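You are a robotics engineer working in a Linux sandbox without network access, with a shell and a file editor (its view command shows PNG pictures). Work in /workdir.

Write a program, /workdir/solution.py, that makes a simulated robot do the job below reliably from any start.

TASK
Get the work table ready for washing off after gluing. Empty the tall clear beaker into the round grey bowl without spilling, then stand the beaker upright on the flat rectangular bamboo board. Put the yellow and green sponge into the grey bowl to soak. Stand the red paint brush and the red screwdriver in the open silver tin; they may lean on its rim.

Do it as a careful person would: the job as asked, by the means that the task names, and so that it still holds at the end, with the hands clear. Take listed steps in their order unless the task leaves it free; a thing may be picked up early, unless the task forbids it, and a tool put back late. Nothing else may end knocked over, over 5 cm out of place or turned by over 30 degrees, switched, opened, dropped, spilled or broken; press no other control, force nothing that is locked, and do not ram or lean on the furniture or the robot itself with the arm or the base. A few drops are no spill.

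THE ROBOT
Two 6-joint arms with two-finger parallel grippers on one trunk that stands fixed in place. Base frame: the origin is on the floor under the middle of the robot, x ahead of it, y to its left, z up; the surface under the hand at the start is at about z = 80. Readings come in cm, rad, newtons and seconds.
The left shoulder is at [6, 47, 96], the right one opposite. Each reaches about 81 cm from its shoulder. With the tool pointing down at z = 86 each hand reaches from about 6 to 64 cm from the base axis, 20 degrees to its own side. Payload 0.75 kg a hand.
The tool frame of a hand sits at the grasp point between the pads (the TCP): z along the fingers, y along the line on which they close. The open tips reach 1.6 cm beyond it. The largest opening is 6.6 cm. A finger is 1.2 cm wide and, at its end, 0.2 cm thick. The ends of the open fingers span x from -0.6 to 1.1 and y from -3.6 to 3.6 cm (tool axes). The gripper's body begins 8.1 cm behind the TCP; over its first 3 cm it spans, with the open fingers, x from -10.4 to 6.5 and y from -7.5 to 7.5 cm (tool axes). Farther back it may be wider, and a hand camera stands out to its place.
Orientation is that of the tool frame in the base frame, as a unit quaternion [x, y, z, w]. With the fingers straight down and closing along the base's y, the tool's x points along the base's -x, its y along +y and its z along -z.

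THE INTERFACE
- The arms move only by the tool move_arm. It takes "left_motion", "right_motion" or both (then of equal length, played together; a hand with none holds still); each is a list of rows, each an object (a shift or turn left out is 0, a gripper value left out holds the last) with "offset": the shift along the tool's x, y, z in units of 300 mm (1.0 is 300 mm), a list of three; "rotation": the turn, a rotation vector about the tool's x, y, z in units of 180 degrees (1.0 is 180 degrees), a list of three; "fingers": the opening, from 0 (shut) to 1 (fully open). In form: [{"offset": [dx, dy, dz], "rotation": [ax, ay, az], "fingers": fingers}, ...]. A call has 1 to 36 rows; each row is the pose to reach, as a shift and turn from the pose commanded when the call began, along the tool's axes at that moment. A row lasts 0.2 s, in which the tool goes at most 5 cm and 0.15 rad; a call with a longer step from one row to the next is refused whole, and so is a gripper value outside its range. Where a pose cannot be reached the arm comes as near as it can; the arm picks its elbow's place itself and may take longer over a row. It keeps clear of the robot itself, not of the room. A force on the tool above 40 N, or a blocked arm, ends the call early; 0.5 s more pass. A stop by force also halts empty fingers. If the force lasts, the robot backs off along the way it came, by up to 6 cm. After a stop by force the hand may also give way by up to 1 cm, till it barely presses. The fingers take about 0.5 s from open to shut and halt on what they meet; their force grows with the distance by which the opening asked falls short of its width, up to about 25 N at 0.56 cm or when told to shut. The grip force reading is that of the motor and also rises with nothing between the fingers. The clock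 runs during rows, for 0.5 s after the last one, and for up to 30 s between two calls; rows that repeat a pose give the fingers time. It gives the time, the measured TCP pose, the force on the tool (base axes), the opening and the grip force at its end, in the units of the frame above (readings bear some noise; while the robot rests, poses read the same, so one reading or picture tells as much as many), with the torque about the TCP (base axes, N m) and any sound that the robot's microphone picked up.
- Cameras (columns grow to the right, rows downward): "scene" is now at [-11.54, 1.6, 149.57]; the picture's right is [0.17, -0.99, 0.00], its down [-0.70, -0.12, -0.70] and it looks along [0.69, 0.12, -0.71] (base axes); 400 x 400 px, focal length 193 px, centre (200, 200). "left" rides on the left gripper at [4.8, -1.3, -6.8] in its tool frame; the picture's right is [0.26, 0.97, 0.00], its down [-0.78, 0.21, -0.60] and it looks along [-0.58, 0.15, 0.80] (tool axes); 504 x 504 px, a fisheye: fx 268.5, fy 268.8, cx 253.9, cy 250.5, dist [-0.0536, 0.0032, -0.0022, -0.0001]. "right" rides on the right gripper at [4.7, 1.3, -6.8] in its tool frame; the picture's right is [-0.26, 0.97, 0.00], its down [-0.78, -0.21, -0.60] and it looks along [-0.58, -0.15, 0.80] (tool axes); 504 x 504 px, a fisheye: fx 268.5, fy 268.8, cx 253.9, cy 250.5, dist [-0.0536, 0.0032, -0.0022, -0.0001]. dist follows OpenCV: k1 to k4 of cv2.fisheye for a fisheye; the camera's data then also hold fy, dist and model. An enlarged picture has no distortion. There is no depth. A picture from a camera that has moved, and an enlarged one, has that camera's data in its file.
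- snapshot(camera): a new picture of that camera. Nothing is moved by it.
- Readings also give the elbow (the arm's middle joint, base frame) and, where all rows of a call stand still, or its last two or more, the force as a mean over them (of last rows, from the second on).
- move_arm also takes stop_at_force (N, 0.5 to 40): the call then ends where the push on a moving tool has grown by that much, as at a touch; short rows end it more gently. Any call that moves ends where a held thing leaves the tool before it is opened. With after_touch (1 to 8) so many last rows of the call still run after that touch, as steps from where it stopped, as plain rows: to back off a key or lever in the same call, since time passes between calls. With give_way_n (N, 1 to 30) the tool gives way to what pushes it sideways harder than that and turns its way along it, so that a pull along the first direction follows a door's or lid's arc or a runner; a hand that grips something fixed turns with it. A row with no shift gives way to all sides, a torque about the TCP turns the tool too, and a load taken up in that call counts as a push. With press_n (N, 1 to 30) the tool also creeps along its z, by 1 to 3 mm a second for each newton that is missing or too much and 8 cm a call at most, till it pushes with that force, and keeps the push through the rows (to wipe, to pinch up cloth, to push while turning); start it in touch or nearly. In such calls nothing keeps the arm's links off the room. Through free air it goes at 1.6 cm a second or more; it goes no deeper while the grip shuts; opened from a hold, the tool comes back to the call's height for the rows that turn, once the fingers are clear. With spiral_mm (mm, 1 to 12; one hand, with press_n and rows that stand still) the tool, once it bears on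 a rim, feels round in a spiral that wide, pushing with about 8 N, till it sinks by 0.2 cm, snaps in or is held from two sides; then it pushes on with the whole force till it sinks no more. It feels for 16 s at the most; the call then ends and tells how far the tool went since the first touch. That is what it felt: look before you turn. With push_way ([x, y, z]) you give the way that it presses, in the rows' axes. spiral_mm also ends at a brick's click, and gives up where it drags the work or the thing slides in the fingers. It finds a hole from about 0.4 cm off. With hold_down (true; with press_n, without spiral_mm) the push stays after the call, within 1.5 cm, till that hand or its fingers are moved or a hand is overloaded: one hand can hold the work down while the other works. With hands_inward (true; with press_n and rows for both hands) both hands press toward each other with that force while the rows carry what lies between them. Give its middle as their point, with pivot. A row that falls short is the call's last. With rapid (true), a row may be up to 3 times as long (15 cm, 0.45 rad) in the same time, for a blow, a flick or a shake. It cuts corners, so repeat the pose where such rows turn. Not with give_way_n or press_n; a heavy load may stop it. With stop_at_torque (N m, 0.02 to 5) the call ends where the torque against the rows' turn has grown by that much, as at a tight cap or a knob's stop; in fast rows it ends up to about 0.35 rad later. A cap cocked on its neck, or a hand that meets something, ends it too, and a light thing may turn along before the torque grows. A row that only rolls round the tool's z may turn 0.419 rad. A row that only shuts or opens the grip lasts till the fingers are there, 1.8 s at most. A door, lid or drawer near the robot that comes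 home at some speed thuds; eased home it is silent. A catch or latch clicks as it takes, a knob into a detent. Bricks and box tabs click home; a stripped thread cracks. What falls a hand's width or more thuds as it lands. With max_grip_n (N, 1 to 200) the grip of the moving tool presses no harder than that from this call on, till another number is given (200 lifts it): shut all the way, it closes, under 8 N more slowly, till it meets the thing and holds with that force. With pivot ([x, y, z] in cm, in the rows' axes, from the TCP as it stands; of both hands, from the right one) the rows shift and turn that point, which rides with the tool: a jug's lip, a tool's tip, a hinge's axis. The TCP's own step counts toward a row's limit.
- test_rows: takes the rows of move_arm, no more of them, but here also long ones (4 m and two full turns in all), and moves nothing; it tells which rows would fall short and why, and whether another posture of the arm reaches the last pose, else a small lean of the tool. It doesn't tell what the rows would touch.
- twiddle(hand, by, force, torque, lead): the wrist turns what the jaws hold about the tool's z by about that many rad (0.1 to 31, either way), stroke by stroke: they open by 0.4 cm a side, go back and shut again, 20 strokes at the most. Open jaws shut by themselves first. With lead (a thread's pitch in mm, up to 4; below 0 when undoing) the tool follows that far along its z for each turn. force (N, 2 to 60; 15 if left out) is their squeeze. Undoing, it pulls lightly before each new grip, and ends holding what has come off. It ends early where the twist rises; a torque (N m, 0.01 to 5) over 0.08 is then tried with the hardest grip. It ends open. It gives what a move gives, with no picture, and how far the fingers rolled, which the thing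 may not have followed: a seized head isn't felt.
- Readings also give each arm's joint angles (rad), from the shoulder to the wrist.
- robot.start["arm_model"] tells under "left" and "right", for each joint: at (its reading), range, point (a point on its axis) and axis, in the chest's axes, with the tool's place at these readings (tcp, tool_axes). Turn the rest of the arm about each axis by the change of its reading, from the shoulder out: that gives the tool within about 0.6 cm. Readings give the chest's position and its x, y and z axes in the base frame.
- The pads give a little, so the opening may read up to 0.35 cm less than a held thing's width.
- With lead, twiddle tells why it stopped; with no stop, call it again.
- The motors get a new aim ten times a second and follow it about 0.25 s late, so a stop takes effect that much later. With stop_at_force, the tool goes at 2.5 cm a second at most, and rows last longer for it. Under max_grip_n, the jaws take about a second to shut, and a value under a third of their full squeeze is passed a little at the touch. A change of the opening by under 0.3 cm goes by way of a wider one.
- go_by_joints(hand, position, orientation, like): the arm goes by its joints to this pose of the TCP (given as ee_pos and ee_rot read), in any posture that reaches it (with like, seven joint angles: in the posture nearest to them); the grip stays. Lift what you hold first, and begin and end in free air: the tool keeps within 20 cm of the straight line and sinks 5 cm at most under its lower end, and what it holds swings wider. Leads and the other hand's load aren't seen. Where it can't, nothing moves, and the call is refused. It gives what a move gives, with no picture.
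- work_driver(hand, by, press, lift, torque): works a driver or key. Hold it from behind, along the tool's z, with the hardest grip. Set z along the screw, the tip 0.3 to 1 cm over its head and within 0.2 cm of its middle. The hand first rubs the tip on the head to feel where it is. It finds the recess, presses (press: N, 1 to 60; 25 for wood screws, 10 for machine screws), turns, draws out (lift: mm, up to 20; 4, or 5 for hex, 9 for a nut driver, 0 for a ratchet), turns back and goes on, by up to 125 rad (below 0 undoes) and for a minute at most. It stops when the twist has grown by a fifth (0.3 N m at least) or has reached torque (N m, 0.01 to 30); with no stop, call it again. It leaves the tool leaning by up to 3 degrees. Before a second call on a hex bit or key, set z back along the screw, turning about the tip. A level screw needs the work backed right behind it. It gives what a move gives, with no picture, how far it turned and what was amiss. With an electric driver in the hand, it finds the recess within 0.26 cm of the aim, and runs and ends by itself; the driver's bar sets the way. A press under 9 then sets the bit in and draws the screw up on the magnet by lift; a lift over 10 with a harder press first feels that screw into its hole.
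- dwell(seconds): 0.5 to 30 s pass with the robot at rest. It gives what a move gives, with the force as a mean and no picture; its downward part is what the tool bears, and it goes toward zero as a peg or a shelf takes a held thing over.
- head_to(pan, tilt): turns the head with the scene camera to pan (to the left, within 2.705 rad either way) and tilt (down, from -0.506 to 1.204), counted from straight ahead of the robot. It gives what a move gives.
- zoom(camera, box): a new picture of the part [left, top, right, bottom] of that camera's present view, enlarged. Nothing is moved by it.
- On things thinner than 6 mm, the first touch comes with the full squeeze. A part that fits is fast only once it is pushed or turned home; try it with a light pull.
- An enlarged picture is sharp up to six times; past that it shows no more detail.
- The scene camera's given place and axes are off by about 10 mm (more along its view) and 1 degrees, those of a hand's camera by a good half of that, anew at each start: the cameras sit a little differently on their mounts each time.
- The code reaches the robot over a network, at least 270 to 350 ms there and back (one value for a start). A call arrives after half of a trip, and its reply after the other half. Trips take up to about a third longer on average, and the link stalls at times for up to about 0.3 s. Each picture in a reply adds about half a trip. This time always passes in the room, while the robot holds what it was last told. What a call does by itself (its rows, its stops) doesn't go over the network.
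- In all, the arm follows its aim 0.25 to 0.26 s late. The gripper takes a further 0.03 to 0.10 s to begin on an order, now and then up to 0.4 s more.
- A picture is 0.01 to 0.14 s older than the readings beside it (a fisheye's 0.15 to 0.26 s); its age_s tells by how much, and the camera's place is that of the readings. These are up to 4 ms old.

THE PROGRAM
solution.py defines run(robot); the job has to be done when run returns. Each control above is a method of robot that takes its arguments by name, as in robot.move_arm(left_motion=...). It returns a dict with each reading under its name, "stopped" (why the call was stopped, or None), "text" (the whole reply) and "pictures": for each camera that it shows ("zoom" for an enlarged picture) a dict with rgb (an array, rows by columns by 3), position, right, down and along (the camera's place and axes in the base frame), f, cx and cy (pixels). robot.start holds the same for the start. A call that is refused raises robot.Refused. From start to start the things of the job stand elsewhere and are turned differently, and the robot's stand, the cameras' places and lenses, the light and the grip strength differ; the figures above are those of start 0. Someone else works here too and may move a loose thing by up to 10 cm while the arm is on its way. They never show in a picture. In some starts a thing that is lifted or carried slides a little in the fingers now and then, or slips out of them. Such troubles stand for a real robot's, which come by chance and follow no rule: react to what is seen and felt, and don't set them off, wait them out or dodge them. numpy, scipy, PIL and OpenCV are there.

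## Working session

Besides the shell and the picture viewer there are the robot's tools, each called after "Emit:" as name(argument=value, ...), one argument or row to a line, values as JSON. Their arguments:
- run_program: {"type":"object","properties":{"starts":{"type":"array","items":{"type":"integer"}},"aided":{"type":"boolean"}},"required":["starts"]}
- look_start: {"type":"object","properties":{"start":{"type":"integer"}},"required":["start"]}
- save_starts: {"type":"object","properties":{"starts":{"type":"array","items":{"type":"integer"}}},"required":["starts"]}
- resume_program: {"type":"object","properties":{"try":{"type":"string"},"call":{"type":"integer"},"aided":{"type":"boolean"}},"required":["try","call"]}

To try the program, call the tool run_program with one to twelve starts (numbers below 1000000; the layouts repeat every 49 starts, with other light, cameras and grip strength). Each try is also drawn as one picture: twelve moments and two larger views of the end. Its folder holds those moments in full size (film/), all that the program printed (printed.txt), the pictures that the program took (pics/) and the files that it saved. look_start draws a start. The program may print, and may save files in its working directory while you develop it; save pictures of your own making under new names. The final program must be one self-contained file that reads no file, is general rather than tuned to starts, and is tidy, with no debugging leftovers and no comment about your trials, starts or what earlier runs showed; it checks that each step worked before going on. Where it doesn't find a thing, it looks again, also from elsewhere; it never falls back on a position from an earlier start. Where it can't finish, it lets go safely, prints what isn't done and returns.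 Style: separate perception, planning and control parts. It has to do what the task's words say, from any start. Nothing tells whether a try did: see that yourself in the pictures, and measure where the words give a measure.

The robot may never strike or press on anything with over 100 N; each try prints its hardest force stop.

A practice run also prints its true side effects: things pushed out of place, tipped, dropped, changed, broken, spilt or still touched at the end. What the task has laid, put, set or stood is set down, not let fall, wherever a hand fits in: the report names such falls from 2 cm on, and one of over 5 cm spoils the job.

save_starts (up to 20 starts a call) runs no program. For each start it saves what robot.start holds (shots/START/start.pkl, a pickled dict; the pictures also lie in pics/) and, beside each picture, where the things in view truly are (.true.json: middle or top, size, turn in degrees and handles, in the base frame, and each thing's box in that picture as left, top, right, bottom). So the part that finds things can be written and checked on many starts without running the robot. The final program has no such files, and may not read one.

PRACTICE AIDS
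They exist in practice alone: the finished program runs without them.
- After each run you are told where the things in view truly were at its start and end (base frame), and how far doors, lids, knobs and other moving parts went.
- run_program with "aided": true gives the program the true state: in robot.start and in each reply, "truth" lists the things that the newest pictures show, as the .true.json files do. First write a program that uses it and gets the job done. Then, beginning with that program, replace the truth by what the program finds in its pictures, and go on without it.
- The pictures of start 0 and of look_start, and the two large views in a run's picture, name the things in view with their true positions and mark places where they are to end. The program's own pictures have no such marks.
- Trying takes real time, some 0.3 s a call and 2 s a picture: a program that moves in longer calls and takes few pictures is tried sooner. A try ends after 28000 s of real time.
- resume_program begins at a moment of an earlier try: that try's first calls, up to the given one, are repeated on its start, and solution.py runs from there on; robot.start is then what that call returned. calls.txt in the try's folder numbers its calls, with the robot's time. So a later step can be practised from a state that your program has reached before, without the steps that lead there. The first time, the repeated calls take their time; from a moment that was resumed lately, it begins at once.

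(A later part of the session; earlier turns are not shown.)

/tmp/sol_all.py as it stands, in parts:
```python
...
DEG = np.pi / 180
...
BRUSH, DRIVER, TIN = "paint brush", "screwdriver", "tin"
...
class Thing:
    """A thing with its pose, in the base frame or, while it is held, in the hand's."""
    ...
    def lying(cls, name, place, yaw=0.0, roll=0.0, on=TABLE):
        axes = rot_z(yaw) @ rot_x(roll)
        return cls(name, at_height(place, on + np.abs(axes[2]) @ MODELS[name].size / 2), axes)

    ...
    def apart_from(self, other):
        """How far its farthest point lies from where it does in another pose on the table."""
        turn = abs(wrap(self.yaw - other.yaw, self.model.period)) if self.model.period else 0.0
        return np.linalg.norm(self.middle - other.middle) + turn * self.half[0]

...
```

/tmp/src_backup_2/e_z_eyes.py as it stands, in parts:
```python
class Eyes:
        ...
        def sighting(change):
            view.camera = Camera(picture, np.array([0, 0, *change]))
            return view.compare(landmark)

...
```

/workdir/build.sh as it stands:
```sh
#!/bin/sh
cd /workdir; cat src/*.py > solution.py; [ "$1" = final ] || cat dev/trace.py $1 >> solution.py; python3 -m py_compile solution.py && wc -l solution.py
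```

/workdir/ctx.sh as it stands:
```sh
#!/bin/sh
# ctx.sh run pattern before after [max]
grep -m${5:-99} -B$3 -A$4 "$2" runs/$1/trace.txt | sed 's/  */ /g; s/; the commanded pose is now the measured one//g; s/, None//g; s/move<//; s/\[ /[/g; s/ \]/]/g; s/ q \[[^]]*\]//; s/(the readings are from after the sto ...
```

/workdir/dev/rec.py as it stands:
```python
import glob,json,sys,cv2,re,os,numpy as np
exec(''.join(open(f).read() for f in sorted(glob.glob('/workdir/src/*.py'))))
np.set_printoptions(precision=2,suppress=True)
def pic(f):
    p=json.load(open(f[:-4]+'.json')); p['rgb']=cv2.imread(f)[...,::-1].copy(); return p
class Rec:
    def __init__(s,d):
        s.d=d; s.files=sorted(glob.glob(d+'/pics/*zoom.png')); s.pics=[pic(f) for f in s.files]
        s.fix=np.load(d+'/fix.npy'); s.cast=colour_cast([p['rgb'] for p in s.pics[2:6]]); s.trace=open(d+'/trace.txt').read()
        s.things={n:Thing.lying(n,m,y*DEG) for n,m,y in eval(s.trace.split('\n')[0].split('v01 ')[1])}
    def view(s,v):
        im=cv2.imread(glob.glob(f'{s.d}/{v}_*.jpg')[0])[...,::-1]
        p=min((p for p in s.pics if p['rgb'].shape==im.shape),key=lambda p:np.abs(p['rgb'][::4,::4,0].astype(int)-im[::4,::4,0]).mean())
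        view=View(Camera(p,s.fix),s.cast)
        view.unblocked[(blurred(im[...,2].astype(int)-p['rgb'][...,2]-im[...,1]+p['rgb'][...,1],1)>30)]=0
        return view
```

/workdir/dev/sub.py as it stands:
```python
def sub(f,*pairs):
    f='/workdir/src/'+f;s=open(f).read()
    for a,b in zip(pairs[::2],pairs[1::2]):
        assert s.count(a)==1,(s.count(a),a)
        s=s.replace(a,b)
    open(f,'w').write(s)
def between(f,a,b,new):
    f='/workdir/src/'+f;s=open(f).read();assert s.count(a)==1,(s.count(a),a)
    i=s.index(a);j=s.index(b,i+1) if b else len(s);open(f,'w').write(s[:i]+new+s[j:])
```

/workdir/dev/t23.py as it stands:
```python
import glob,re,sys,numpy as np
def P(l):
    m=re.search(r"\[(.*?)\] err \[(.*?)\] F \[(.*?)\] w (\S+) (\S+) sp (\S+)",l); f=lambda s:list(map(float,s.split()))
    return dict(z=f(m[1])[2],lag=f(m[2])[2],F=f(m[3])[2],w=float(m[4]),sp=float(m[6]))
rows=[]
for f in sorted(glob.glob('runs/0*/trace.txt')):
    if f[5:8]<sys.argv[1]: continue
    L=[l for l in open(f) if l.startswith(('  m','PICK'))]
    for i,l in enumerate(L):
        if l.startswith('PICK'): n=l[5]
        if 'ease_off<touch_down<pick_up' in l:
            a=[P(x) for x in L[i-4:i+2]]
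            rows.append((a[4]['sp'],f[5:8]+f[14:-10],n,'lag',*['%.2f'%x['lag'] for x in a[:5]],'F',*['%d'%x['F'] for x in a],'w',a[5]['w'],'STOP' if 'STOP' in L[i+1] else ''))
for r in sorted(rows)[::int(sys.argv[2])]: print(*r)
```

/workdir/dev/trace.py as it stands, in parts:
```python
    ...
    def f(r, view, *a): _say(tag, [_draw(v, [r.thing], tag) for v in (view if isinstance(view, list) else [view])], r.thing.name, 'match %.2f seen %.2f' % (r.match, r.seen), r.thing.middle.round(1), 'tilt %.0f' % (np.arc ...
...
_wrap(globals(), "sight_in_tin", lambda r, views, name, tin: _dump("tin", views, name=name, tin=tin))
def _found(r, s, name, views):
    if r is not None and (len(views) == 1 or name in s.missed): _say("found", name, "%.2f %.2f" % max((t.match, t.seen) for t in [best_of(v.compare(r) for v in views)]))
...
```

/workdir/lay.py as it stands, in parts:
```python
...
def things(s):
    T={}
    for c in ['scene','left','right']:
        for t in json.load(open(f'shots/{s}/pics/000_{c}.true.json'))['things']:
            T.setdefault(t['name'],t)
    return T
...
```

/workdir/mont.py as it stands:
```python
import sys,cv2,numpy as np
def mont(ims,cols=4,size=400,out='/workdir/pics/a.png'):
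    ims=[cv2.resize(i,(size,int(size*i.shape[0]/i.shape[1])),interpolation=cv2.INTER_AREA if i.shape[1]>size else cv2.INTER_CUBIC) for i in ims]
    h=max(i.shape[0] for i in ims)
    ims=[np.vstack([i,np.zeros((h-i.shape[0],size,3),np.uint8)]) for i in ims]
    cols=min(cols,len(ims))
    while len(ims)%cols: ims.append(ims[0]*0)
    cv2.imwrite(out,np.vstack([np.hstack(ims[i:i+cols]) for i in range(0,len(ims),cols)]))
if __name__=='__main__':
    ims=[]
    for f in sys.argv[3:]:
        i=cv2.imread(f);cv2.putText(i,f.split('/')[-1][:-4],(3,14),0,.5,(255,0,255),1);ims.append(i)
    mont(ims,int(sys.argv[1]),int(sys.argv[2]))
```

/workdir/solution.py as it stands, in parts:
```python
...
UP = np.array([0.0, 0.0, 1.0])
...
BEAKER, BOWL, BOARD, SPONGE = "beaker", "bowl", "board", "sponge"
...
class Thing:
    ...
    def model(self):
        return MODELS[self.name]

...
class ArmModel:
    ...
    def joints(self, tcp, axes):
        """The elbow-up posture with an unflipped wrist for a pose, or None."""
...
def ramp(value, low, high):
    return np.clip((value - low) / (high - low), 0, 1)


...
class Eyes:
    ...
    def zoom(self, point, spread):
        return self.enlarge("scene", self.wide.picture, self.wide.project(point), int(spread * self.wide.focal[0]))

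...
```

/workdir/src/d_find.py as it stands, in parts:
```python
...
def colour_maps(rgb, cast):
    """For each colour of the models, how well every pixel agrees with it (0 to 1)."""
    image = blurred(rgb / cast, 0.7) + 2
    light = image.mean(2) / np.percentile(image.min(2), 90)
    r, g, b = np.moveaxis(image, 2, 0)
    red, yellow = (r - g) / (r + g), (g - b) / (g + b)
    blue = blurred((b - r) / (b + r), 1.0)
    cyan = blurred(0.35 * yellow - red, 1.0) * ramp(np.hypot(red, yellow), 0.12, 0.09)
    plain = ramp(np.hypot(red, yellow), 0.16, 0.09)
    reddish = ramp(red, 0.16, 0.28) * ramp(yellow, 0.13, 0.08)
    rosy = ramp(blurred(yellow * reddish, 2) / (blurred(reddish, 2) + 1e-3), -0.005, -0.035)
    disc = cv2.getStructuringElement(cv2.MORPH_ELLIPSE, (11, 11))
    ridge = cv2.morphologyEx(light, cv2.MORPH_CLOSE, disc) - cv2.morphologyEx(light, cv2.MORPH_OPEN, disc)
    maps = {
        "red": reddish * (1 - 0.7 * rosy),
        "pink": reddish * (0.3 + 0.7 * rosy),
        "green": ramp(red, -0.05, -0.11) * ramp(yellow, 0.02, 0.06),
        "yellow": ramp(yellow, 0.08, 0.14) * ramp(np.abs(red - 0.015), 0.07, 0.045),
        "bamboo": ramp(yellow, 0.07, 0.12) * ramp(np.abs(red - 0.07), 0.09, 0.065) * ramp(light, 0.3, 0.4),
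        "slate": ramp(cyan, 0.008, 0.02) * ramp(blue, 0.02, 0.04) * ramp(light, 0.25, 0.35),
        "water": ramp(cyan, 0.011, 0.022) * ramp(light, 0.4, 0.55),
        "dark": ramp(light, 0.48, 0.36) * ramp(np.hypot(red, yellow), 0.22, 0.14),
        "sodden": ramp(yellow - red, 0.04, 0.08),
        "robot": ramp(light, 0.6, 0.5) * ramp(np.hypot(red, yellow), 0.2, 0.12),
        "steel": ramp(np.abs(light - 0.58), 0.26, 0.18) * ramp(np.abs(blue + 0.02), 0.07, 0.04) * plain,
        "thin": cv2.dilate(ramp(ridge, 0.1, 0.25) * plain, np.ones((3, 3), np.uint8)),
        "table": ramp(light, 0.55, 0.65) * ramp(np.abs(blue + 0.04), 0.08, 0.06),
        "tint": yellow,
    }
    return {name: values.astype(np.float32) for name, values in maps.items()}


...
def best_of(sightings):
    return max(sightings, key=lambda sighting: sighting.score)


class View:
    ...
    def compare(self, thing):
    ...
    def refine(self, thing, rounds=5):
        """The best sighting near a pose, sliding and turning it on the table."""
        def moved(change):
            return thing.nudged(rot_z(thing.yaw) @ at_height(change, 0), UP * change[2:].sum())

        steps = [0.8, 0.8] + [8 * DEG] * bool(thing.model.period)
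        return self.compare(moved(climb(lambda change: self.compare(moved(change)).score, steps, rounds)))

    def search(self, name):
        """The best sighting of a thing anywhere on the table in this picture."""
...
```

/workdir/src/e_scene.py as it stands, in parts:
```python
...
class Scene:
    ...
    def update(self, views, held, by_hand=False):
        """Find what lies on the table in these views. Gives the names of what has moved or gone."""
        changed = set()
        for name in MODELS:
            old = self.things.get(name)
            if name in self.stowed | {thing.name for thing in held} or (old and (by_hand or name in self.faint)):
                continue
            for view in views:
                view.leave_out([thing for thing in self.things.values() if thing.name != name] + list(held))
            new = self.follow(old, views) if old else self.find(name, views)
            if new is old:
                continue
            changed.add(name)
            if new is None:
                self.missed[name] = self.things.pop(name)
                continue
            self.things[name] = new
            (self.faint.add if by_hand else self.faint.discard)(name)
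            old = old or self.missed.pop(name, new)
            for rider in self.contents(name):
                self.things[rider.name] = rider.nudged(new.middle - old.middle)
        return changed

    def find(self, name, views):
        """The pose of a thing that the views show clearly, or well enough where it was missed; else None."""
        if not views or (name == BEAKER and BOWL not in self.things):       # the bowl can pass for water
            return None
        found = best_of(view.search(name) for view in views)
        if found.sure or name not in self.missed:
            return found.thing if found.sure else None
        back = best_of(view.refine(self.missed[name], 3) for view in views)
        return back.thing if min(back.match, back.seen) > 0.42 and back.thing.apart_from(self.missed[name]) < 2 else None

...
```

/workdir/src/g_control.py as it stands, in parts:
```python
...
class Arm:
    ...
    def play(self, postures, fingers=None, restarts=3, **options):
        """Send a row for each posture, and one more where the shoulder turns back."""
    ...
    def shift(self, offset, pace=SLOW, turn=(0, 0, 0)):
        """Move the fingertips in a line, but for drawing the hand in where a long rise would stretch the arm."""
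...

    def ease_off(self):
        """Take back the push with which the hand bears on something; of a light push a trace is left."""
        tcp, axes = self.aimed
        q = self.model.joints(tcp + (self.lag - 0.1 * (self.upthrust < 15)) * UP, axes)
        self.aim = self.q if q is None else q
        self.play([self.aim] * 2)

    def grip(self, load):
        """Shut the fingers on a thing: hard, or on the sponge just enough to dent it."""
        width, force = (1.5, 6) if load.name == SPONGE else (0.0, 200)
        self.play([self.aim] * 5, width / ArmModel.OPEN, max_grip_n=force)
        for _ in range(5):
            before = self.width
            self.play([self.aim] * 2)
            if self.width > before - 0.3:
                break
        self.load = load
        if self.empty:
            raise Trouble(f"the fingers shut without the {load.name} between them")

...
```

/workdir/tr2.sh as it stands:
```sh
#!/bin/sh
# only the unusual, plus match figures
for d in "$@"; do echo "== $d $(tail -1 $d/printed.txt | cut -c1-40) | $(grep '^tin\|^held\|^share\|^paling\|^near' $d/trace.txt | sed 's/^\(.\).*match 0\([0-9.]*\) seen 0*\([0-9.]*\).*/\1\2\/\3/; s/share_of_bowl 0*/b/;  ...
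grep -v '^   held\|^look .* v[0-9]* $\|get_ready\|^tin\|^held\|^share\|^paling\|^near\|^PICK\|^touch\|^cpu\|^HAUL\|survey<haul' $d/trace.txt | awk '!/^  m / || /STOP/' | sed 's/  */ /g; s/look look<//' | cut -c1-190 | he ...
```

Emit:
run_program(
  starts=[312,2043,2038],
  aided=true,
)

```text
start 312: the program ran to its end; ended at 402 s after 294 calls; force stops 0; side effects: none; picture: runs/048_start312/film.png
truly, at the start (base frame, cm): tall plastic beaker middle [36.3, 18.2, 86.0], turned -107.0 degrees; grey water bowl middle [55.0, 25.0, 83.0], turned -90.0 degrees; bamboo panel middle [45.7, 42.4, 80.9], turned 7.0 degrees; sponge middle [40.6, 4.5, 81.6]; paint brush middle [36.5, -4.9, 80.6], turned -4.0 degrees; brush tin middle [53.0, -11.4, 84.2], turned -116.0 degrees; red screwdriver middle [45.8, -25.5, 81.1], turned 102.0 degrees; maple glue block middle [62.0, 5.0, 81.6], turned 0.0 degrees
truly, at the end (base frame, cm): tall plastic beaker middle [46.1, 42.7, 87.9], turned -65.0 degrees; grey water bowl middle [55.4, 25.1, 83.0], turned -90.0 degrees; bamboo panel middle [45.7, 42.4, 80.9], turned 7.0 degrees; sponge middle [55.9, 24.4, 82.0]; paint brush middle [54.8, -10.5, 87.4], turned -150.0 degrees; brush tin middle [53.0, -11.4, 84.2], turned -116.0 degrees; red screwdriver middle [45.8, -25.5, 81.1], turned 102.0 degrees; front parallel clamp handle middle [31.3, 67.7, 84.4], turned to 0.0 degrees (shut -2880.0, open 2880.0)
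truly, parts that move: front parallel clamp handle turns from -2880 (shut) to 2880 (open) degrees: 0 at the start, 0 to 0 on the way, 0 at the end; long trigger clamp jaw slides from 0 (shut) to 610 (open) mm: 444.8 at the start, 444.8 to 444.8 on the way, 444.8 at the end; green trigger clamp jaw slides from 0 (shut) to 150 (open) mm: 120 at the start, 120 to 120 on the way, 120 at the end; green trigger clamp trigger turns from 0 (shut) to 22 (open) degrees: -0 at the start, -0 to -0 on the way, -0 at the end; green trigger clamp release button slides from 0 (shut) to 5 (open) mm: -0 at the start, -0 to -0 on the way, -0 at the end
Trouble: the paint brush is not seen at the tin.
Trouble: there is no free grip on the paint brush.
Trouble: there is no free grip on the paint brush.
Trouble: there is no free grip on the paint brush.
Trouble: there is no free grip on the paint brush.
Not done: stand the paint brush in the tin; stand the screwdriver in the tin; see that everything has stayed in place.

start 2043: the program ran to its end; ended at 614 s after 288 calls; force stops 0; side effects: none; picture: runs/048_start2043/film.png
truly, at the start (base frame, cm): tall plastic beaker middle [38.8, 1.1, 86.0], turned 96.0 degrees; grey water bowl middle [60.0, 10.0, 83.0], turned -90.0 degrees; bamboo panel middle [50.3, 29.5, 80.9], turned -30.0 degrees; sponge middle [54.9, -4.4, 81.6]; paint brush middle [42.1, -18.6, 80.6], turned 1.0 degrees; brush tin middle [57.6, -31.3, 84.2], turned 131.0 degrees; red screwdriver middle [41.9, -38.5, 81.1], turned 170.0 degrees
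truly, at the end (base frame, cm): tall plastic beaker middle [50.3, 29.7, 87.9], turned -20.0 degrees; grey water bowl middle [60.2, 10.2, 83.0], turned -90.0 degrees; bamboo panel middle [50.3, 29.5, 80.9], turned -30.0 degrees; sponge middle [60.9, 9.7, 82.0]; paint brush middle [60.4, -30.2, 87.5], turned -160.0 degrees; brush tin middle [58.4, -31.0, 84.2], turned 131.0 degrees; grey sander stand middle [76.7, 161.6, 37.5], turned -90.0 degrees; red screwdriver middle [57.7, -30.9, 86.7], turned -144.0 degrees; long trigger clamp release button middle [31.3, 56.7, 108.1], slid to -0.0 (shut 0.0, open 0.5); long trigger clamp trigger middle [31.3, 58.7, 112.8], turned to -0.0 degrees (shut 0.0, open 22.0); long trigger clamp jaw middle [31.3, 62.9, 107.8], slid to 44.48 (shut 0.0, open 61.0); front parallel clamp handle middle [36.3, 52.7, 84.4], turned to 0.0 degrees (shut -2880.0, open 2880.0); side parallel clamp jaw middle [27.0, 62.4, 88.6], slid to 62.63 (shut 0.0, open 66.0); short trigger clamp middle [28.4, 71.6, 84.3], turned -54.0 degrees; side parallel clamp handle middle [17.2, 66.8, 88.7], turned to -0.0 degrees (shut -2880.0, open 2880.0); front parallel clamp jaw middle [32.0, 62.6, 84.4], slid to 44.49 (shut 0.0, open 60.0)
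truly, parts that move: long trigger clamp release button slides from 0 (shut) to 5 (open) mm: -0 at the start, -0 to -0 on the way, -0 at the end; long trigger clamp trigger turns from 0 (shut) to 22 (open) degrees: -0 at the start, -0 to -0 on the way, -0 at the end; long trigger clamp jaw slides from 0 (shut) to 610 (open) mm: 444.8 at the start, 444.8 to 444.8 on the way, 444.8 at the end; side parallel clamp release button slides from 0 (shut) to 5 (open) mm: -0 at the start, -0 to -0 on the way, -0 at the end; front parallel clamp handle turns from -2880 (shut) to 2880 (open) degrees: 0 at the start, 0 to 0 on the way, 0 at the end; side parallel clamp jaw slides from 0 (shut) to 660 (open) mm: 626.3 at the start, 626.3 to 626.3 on the way, 626.3 at the end; front parallel clamp release button slides from 0 (shut) to 5 (open) mm: -0 at the start, -0 to -0 on the way, -0 at the end; side parallel clamp handle turns from -2880 (shut) to 2880 (open) degrees: -0 at the start, -0 to -0 on the way, -0 at the end
Trouble: the paint brush is no longer between the fingers.
The job is done.

start 2038: the program ran to its end; ended at 407 s after 225 calls; force stops 2, the hardest at 40 N; side effects: none; picture: runs/048_start2038/film.png
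truly, at the start (base frame, cm): tall plastic beaker middle [34.1, 16.2, 86.0], turned -174.0 degrees; grey water bowl middle [55.0, 20.0, 83.0], turned -90.0 degrees; bamboo panel middle [38.8, 37.5, 80.9], turned 93.0 degrees; sponge middle [40.9, 3.3, 81.6]; paint brush middle [36.2, -28.8, 80.6], turned -56.0 degrees; brush tin middle [51.3, -12.3, 84.2], turned -43.0 degrees; red screwdriver middle [52.9, -44.3, 81.1], turned -55.0 degrees; short walnut brace middle [65.0, -32.0, 81.5], turned -74.0 degrees; blue shop rag middle [70.1, -49.3, 80.1], its own corners [[58.3, -40.7, 80.1], [60.9, -60.0, 80.1], [80.4, -57.5, 80.2], [77.9, -38.3, 80.2]], 100% lying open; maple glue block middle [62.0, 0.0, 81.6], turned 0.0 degrees
truly, at the end (base frame, cm): tall plastic beaker middle [39.2, 38.2, 87.9], turned -162.0 degrees; grey water bowl middle [55.0, 20.0, 83.0], turned -90.0 degrees; bamboo panel middle [38.8, 37.5, 80.9], turned 93.0 degrees; sponge middle [54.5, 19.0, 82.0]; paint brush middle [54.1, -10.7, 88.0], turned -149.0 degrees; brush tin middle [52.0, -12.0, 84.2], turned -41.0 degrees; red screwdriver middle [51.9, -12.0, 86.5], turned -138.0 degrees; front parallel clamp handle middle [31.4, 62.7, 84.4], turned to 0.0 degrees (shut -2880.0, open 2880.0); front parallel clamp release button middle [26.1, 67.4, 84.4], slid to -0.0 (shut 0.0, open 0.5); side parallel clamp jaw middle [22.1, 72.3, 88.6], slid to 62.63 (shut 0.0, open 66.0)
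truly, parts that move: front parallel clamp handle turns from -2880 (shut) to 2880 (open) degrees: 0 at the start, 0 to 0 on the way, 0 at the end; front parallel clamp release button slides from 0 (shut) to 5 (open) mm: -0 at the start, -0 to -0 on the way, -0 at the end; side parallel clamp jaw slides from 0 (shut) to 660 (open) mm: 626.3 at the start, 626.3 to 626.3 on the way, 626.3 at the end; green trigger clamp jaw slides from 0 (shut) to 150 (open) mm: 120 at the start, 120 to 120 on the way, 120 at the end; green trigger clamp trigger turns from 0 (shut) to 22 (open) degrees: -0 at the start, -0 to -0 on the way, -0 at the end; green trigger clamp release button slides from 0 (shut) to 5 (open) mm: -0 at the start, -0 to -0 on the way, -0 at the end; front parallel clamp jaw slides from 0 (shut) to 600 (open) mm: 444.8 at the start, 444.8 to 444.8 on the way, 444.8 at the end; vice jaw slides from 0 (shut) to 80 (open) mm: -0 at the start, -0 to -0 on the way, -0 at the end
Trouble: the right arm stopped in row 1 (right hand): the force on the tool passed its limit at 40 N (the readings are from after the stop); the commanded pose is now the measured one.
Trouble: the right arm stopped in row 1 (right hand): the force on the tool passed its limit at 40 N (the readings are from after the stop); the commanded pose is now the measured one.
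The job is done.
```

```bash
cd /workdir; ./tr2.sh runs/048_*; grep -h "^held" runs/048_*/trace.txt | cut -c1-200
```

```text
== runs/048_start2038 The job is done. | p.49 n.96/.94 b1.0 b1.0 h.81/.66 h.81/.67 t.82/.54 h.87/.68 h.90/.66 t.83/.41 t.76/.40 b1.0 p.49  cpu 21
 m r 175.3 grip<pick_up<take [ 33.3 -24.5 81.5] err [-0.3 0.02 -0.01] F [-2. -1. 0.] w 3.11 0.1 sp 35.7 STOP stopped in row 1 (right hand): the force on the tool passed ([36.2, -28.8, 80.6],
TROUBLE the right arm stopped in row 1 (right hand): the force on the tool passed its limit at 40 N (the readings are from after the stop); the commanded pose is now the measured one
survey<recover v23 [('paint brush', [36.2, -28.7, 80.6], -53)]
 m r 211.7 grip<pick_up<take [ 33.1 -24.6 81.5] err [-0.44 -0.04 -0.07] F [-1. 0. 1.] w 2.23 33.1 sp 35.4 STOP stopped in row 1 (right hand): the force on the tool passed ([36.2, -28.7, 80.6
TROUBLE the right arm stopped in row 1 (right hand): the force on the tool passed its limit at 40 N (the readings are from after the stop); the commanded pose is now the measured one
survey<recover v30 [('paint brush', [36.2, -28.6, 80.6], -50)]
== runs/048_start2043 The job is done. | p.46 n.86/.69 b1.0 b1.0 h.65/.83 h.72/.78 t.85/.58 h.74/.62 t.89/.18 t.78/.47 b1.0 p.45  cpu 84
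 m r 300.4 move<pick_up<take [ 36.9 -18.7 92.7] err [-0.04 0.18 0.19] F [1. 0. 1.] w 0.0 24.8 sp 45.2 STOP stopped in row 6 (right hand): the held thing left the tool; ([40.7, -18.4, 80.6], 
TROUBLE the paint brush is no longer between the fingers
survey<recover v33 [('paint brush', [40.4, -18.4, 80.6], -2)]
stayed<pick_up v39 [('paint brush', None)]
found paint brush 0.83 1.00
survey<search_by_head v40 [('paint brush', [40.4, -18.4, 80.6], -2)]
stayed<pick_up v46 [('paint brush', None)]
found paint brush 0.83 1.00
survey<search_by_head v47 [('paint brush', [40.4, -18.4, 80.6], -2)]
stayed<pick_up v53 [('paint brush', None)]
found paint brush 0.83 1.00
survey<search_by_head v54 [('paint brush', [40.4, -18.4, 80.6], -2)]
== runs/048_start312 Not done: stand the paint brush in the t | p.43 n.97/.73 b1.0 b1.0 h.73/.82 t.23/.71 t.23/.71  cpu 29
found bowl 0.88 1.00
found beaker 0.82 1.00
look search_by_hand<need<take v25 [('bowl', [56.0, 25.4, 83.0], 0), ('beaker', [36.3, 18.2, 86.0], 0)]
found board 0.80 1.00
look search_by_hand<need<take v35 [('board', [45.9, 43.0, 81.0], -174)]
weak screwdriver v55 0.50 0.75
weak screwdriver v56 0.33 0.75
unmoved<pick_up v56 [('screwdriver', None)]
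found screwdriver 0.65 0.48
unmoved<pick_up v57 [('screwdriver', [47.1, -31.1, 81.1], -76)]
weak screwdriver v59 0.49 0.48
unmoved<bring v61 [('screwdriver', [45.9, -25.7, 81.1], 102)]
held ['v38', 'v39'] paint brush match 0.81 seen 0.66 [ 52.8 -14.2 100.2] tilt 12 ('tip shift', array([ 0.45, -2.66,  0.23])) err mid [-0.1  0.1  0.1] tip [-0.1  0.1  0.1]
held ['v41', 'v42'] paint brush match 0.81 seen 0.67 [ 52.5 -11.4 100.6] tilt 11 ('tip shift', array([ 0.78, -2.56,  0.51])) err mid [0.2 0.1 0. ] tip [0.  0.1 0.1]
held ['v52', 'v53'] screwdriver match 0.87 seen 0.68 [ 52.3 -13.9  99.5] tilt 12 ('tip shift', array([ 0.54, -2.31,  1.09])) err mid [-0.1  0.1  0.1] tip [-0.  -0.1  0.1]
held ['v55', 'v56'] screwdriver match 0.90 seen 0.66 [ 51.9 -11.7  98.9] tilt 10 ('tip shift', array([ 0.77, -2.13,  1.24])) err mid [-0.1  0.1 -0.1] tip [-0.2  0.  -0. ]
held ['v76', 'v77'] paint brush match 0.65 seen 0.83 [ 58.  -29.6  99.5] tilt 11 ('tip shift', array([-0.76,  1.84, -0.49])) err mid [-0.1  0.1  0.2] tip [-0.4  0.1  0.3]
held ['v79', 'v80'] paint brush match 0.72 seen 0.78 [ 58.7 -31.1 100.1] tilt 10 ('tip shift', array([-0.4 ,  1.92, -0.25])) err mid [0.1 0.  0.1] tip [-0.2  0.1  0.1]
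held ['v90', 'v91'] screwdriver match 0.74 seen 0.62 [ 57.7 -29.3  98.2] tilt 11 ('tip shift', array([-0.38,  1.65, -0.33])) err mid [-0.   0.2  0.2] tip [-0.4  0.6  0.3]
held ['v63', 'v64'] paint brush match 0.73 seen 0.82 [ 53.2 -10.8 100.2] tilt 7 ('tip shift', array([-0.33,  0.53,  0.25])) err mid [-0.6  0.2  0.4] tip [-0.3  0.1  0.4]
```

```bash
cd /workdir; python3 dev/t23.py 048 1; W=130 ./ctx.sh 048_start2038 STOP 5 0 1; grep -n "^tin\|^weak paint" runs/048_start312/trace.txt runs/048_start2043/trace.txt | cut -c14-170; python3 mont.py 4 370 runs/048_start312/v*_tin* runs/048_start2043/v39_* runs/048_start2043/v60_*
```

```text
35.3 0482038 p lag -0.25 -0.26 -0.15 0.15 -0.01 F 6 6 10 17 15 14 w 2.23 
35.6 0482038 p lag -0.21 -0.16 0.13 0.43 0.00 F 6 8 17 25 14 1 w 2.23 STOP
35.8 0482038 p lag -0.17 -0.17 0.12 0.41 -0.01 F 6 8 17 25 16 0 w 3.11 STOP
41.5 0482043 p lag -0.17 -0.18 0.10 0.38 0.01 F 6 8 15 22 13 12 w 2.13 
41.8 0482043 s lag -0.30 -0.25 -0.01 0.28 0.00 F 5 6 12 16 12 10 w 2.11 
42.2 0482043 p lag -0.18 -0.10 0.10 0.39 0.00 F 6 6 11 19 12 8 w 2.08 
44.9 0482038 s lag -0.13 -0.15 0.03 0.32 -0.01 F 4 5 11 16 12 10 w 2.12 
49.7 048312 p lag -0.18 -0.19 0.00 0.30 0.10 F 6 5 10 14 13 13 w 2.17 
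 m r 170.1 shift<touch_down [33.3 -24.5 81.7] err [-0.13 0.02 -0.17] F [1. 0. 8.] w 4.41 0.0 sp 35.8 ([36.2, -28.8, 80.6], -56.0, 
 m r 171.5 shift<touch_down [33.3 -24.5 81.4] err [-0.1 0.03 0.12] F [0. 0. 17.] w 4.45 2.3 sp 35.8 ([36.2, -28.8, 80.6], -56.0, 0
 m r 172.8 shift<touch_down [33.3 -24.5 81.1] err [-0.09 0.03 0.41] F [2. 0. 25.] w 4.51 3.7 sp 35.8 ([36.2, -28.8, 80.6], -56.0, 
 m r 174.1 ease_off<touch_down<pick_up [33.3 -24.5 81.5] err [-0.11 0.02 -0.01] F [0. -1. 16.] w 4.47 2.5 sp 35.8 ([36.2, -28.8, 8
touch 81.5 None
 m r 175.3 grip<pick_up<take [33.3 -24.5 81.5] err [-0.3 0.02 -0.01] F [-2. -1. 0.] w 3.11 0.1 sp 35.7 STOP stopped in row 1 (righ
t312/trace.txt:183:tin ['v94'] paint brush match 0.23 seen 0.71 [65.8 22.8 88.4] tilt 16  err mid [11.  33.3  1. ] tip [17.1 34.7  0. ]
t312/trace.txt:185:tin ['v96'] paint brush match 0.23 seen 0.71 [65.8 22.8 88.4] tilt 16  err mid [11.  33.3  1. ] tip [17.1 34.7  0. ]
t312/trace.txt:190:weak paint brush v101 0.42 1.00
t312/trace.txt:197:weak paint brush v109 0.42 1.00
t312/trace.txt:206:weak paint brush v121 0.42 1.00
t312/trace.txt:221:weak paint brush v145 0.42 1.00
t2043/trace.txt:234:tin ['v84', 'v85'] paint brush match 0.85 seen 0.58 [ 59.6 -30.6  87.4] tilt 33  err mid [ 0. -0.  0.] tip [ 0.1 -0.2  0. ]
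t2043/trace.txt:281:tin ['v95'] screwdriver match 0.89 seen 0.18 [ 57.5 -31.2  86.8] tilt 20  err mid [-0.2 -0.3  0.1] tip [ 0.3 -0.7  0.1]
t2043/trace.txt:284:tin ['v97', 'v98'] paint brush match 0.78 seen 0.47 [ 59.5 -29.8  87.8] tilt 28  err mid [-0.9  0.4  0.3] tip [-0.4  0.6 -0. ]
```

View /workdir/pics/a.png

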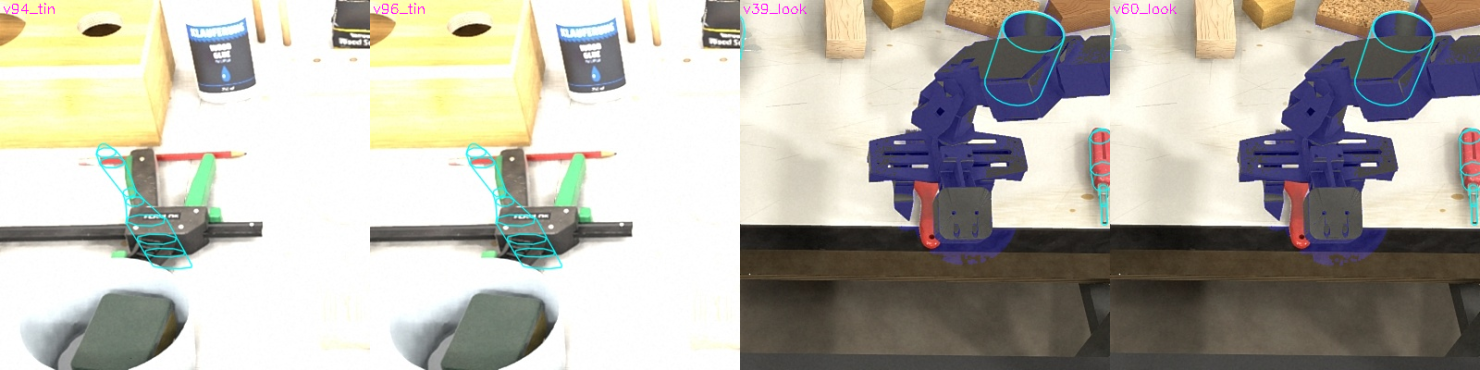

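```bash
cd /workdir; grep -n "tin" runs/048_start312/trace.txt | grep -v "^[0-9]*:  m" | cut -c1-120 | sed -n 2,8p; cat > dev/t20.py <<'EOF'
from rec import *
r=Rec('../runs/048_start2043'); v=r.view('v39'); old=Thing.lying(BRUSH,(40.4,-18.4),-2*DEG)
s=v.compare(old); f=v.search(BRUSH); print('%.2f %.2f | %.2f %.2f'%(s.match,s.seen,f.match,f.seen),f.thing.middle,f.thing.yaw/DEG,f.thing.apart_from(old))
r=Rec('../runs/048_start312'); ims=[]
for n in ('v07','v70'):
    v=r.view(n); old=r.things[TIN]
    s=v.compare(old); f=v.refine(old,3); print('%.2f %.2f | %.2f %.2f'%(s.match,s.seen,f.match,f.seen),f.thing.middle,f.thing.apart_from(old))
    ims.append(np.hstack([v.camera.rgb[...,::-1]]+[cv2.cvtColor((v.colours[c]*255).astype(np.uint8),cv2.COLOR_GRAY2BGR) for c in ('steel','dark','pink')])[60:360])
cv2.imwrite('../pics/a.png',cv2.resize(np.vstack(ims),None,fx=0.7,fy=0.7,interpolation=cv2.INTER_AREA))
EOF
cd dev; python3 t20.py
```

```text
162:weak tin v67 0.52 0.60
163:look look<in_place<confirm v67 [('tin', None)]
177:found tin 0.80 0.41
178:look search_by_hand<need<in_place v88 [('tin', [64.2, 21.6, 84.2], 0)]
183:tin ['v94'] paint brush match 0.23 seen 0.71 [65.8 22.8 88.4] tilt 16  err mid [11.  33.3  1. ] tip [17.1 34.7  0. ]
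185:tin ['v96'] paint brush match 0.23 seen 0.71 [65.8 22.8 88.4] tilt 16  err mid [11.  33.3  1. ] tip [17.1 34.7  0. ]
186:TROUBLE the paint brush is not seen at the tin
0.82 0.43 | 0.88 0.45 [ 40.1  -18.28  80.6 ] -2.7999999999999994 0.43830161905969256
0.83 1.00 | 0.83 1.00 [ 52.8  -11.4   84.25] 0.0
0.25 1.00 | 0.25 1.00 [ 52.86 -11.34  84.25] 0.08485281374238766
```

View /workdir/pics/a.png

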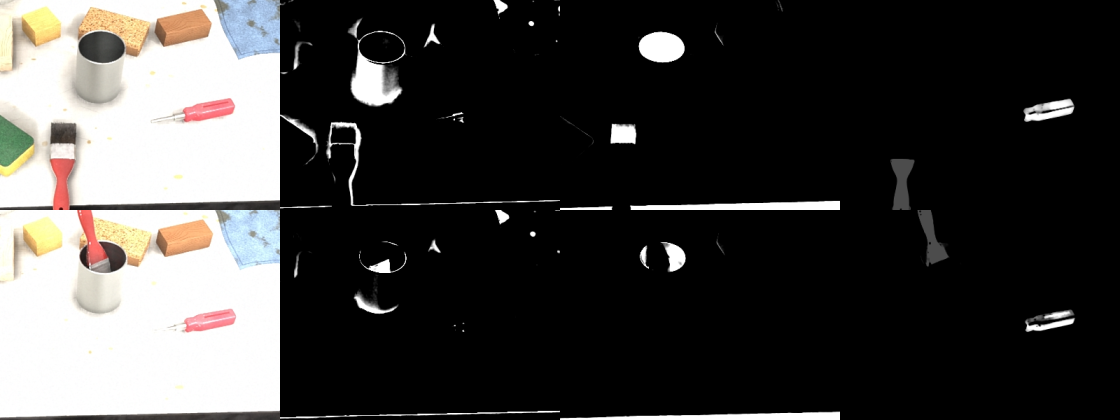

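```bash
cd /workdir/dev && grep -n -A12 "def touch_down" ../runs/036_start41/solution.py | cut -c1-140; python3 - <<'EOF'
from sub import *
between('g_control.py','    def ease_off(','    def grip(','''    def ease_off(self):
        """Take back the push with which the hand bears on something; of a light push a trace is left."""
        if self.upthrust > 14:
            self.shift(self.lag * UP)
            return
        tcp, axes = self.aimed
        q = self.model.joints(tcp + (self.lag - 0.1) * UP, axes)
        self.aim = self.q if q is None else q
        self.play([self.aim] * 2)

''')
sub('d_find.py','''    r, g, b = np.moveaxis(image, 2, 0)
''','''    glare = np.mean(rgb.min(2) > 250)               # the more of the picture is burnt out, the paler the rest looks
    r, g, b = np.moveaxis(image, 2, 0)
''','reddish = ramp(red, 0.16, 0.28)','reddish = ramp(red + 0.12 * glare * (rgb[..., 0] > 240), 0.16, 0.28)',
'''"steel": ramp(np.abs(light - 0.58), 0.26, 0.18) * ramp(np.abs(blue + 0.02), 0.07, 0.04) * plain,''',
'''"steel": grey * ramp(np.abs(blue + 0.02), 0.07, 0.04) * plain,''',
'''    reddish =''','''    grey = ramp(light, 0.32, 0.4) * ramp(light - 0.17 * glare, 0.84, 0.76)
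    reddish =''')
between('e_scene.py','    def find(self',None,'''    def find(self, name, views, least_seen):
        """The pose of a thing that the views show clearly, or well enough where it was missed; else None."""
        if not views or (name == BEAKER and BOWL not in self.things):       # the bowl can pass for water
            return None
        found = best_of(view.search(name) for view in views)
        if found.sure and found.seen > least_seen:
            return found.thing
        if name in self.missed:
            back = best_of(view.refine(self.missed[name], 3) for view in views)
            if back.match > 0.45 and back.seen > 0.5 and back.thing.apart_from(self.missed[name]) < 2:
                return back.thing
        return None

    @staticmethod
    def follow(old, views):
        """A thing's pose now: the old one unless the views show that it is elsewhere, or gone (None)."""
        found = best_of(view.search(old.name) for view in views)
        there = max((view.compare(old) for view in views), key=lambda sighting: sighting.seen)
        plain = found.sure and found.seen > 0.6
        gone = there.seen > 0.45 and there.match < old.model.least_match - 0.15
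        elsewhere = (found.sure and np.linalg.norm(found.thing.middle - old.middle) < 14
                     and found.thing.apart_from(old) > (0.5 if plain else 1.5) and found.score > there.score + 0.08
                     and (found.match > there.match + 0.08 or there.seen < 0.2))
        if not gone and not elsewhere:
            return old
        return found.thing if plain else None
''')
sub('e_scene.py','self.find(name, views)','self.find(name, views, 0.7 * by_hand)')
EOF
cd ..; sed -i 's/def _found(r, s, name, views):/def _found(r, s, name, views, ls):/' dev/trace.py; ./build.sh; cd dev; python3 t20.py; cd ..; python3 - <<'EOF'
import glob,cv2,numpy as np
g={}
for d in sorted(glob.glob('runs/0[2-4]*')):
    f=sorted(glob.glob(d+'/pics/*zoom.png'))
    if len(f)>6: g[d.split('start')[1]]=round(float(np.mean(cv2.imread(f[4]).min(2)>250)),2)
print(sorted([(v,k) for k,v in g.items() if v>0.01]))
EOF
```

```text
1336:    def touch_down(self, depth):
1337-        """Sink in short steps, by `depth` at most, till the hand stops following."""
1338-        usual = min(self.lag, 0.5)
1339-        for _ in range(int(round(depth / 0.3))):
1340-            self.shift(-0.3 * UP, (0.15, 0.04))
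1341-            if self.lag > usual + 0.33:
1342-                self.ease_off()
1343-                return
1344-            usual = min(usual + 0.03, self.lag)
1345-
1346-    def ease_off(self):
1347-        """Stop pressing: ask for the posture that the arm has, with no lead against friction."""
1348-        self.aim, self.way = self.q, np.zeros(6)
1868 solution.py
0.82 0.43 | 0.88 0.45 [ 40.1  -18.28  80.6 ] -2.7999999999999994 0.43830161905969256
0.94 1.00 | 0.95 1.00 [ 52.86 -11.26  84.25] 0.1523154621172796
0.54 1.00 | 0.55 1.00 [ 52.94 -11.26  84.25] 0.1979898987322341
[(0.04, '1060'), (0.12, '2038'), (0.13, '1098'), (0.54, '312')]
```

```bash
cd /workdir/dev && python3 - <<'EOF'
from sub import *
between('g_control.py','    def ease_off(','    def grip(','''    def ease_off(self):
        """Take back the push with which the hand bears on something; of a light push a trace is left."""
        tcp, axes = self.aimed
        self.aim = self.model.joints(tcp + (self.lag - 0.1) * UP, axes)
        if self.aim is None or self.upthrust > 14:
            self.aim, self.way = self.q, np.zeros(6)
        self.play([self.aim] * 2)

''')
EOF
cd ..; ./build.sh
```

```text
1866 solution.py
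```

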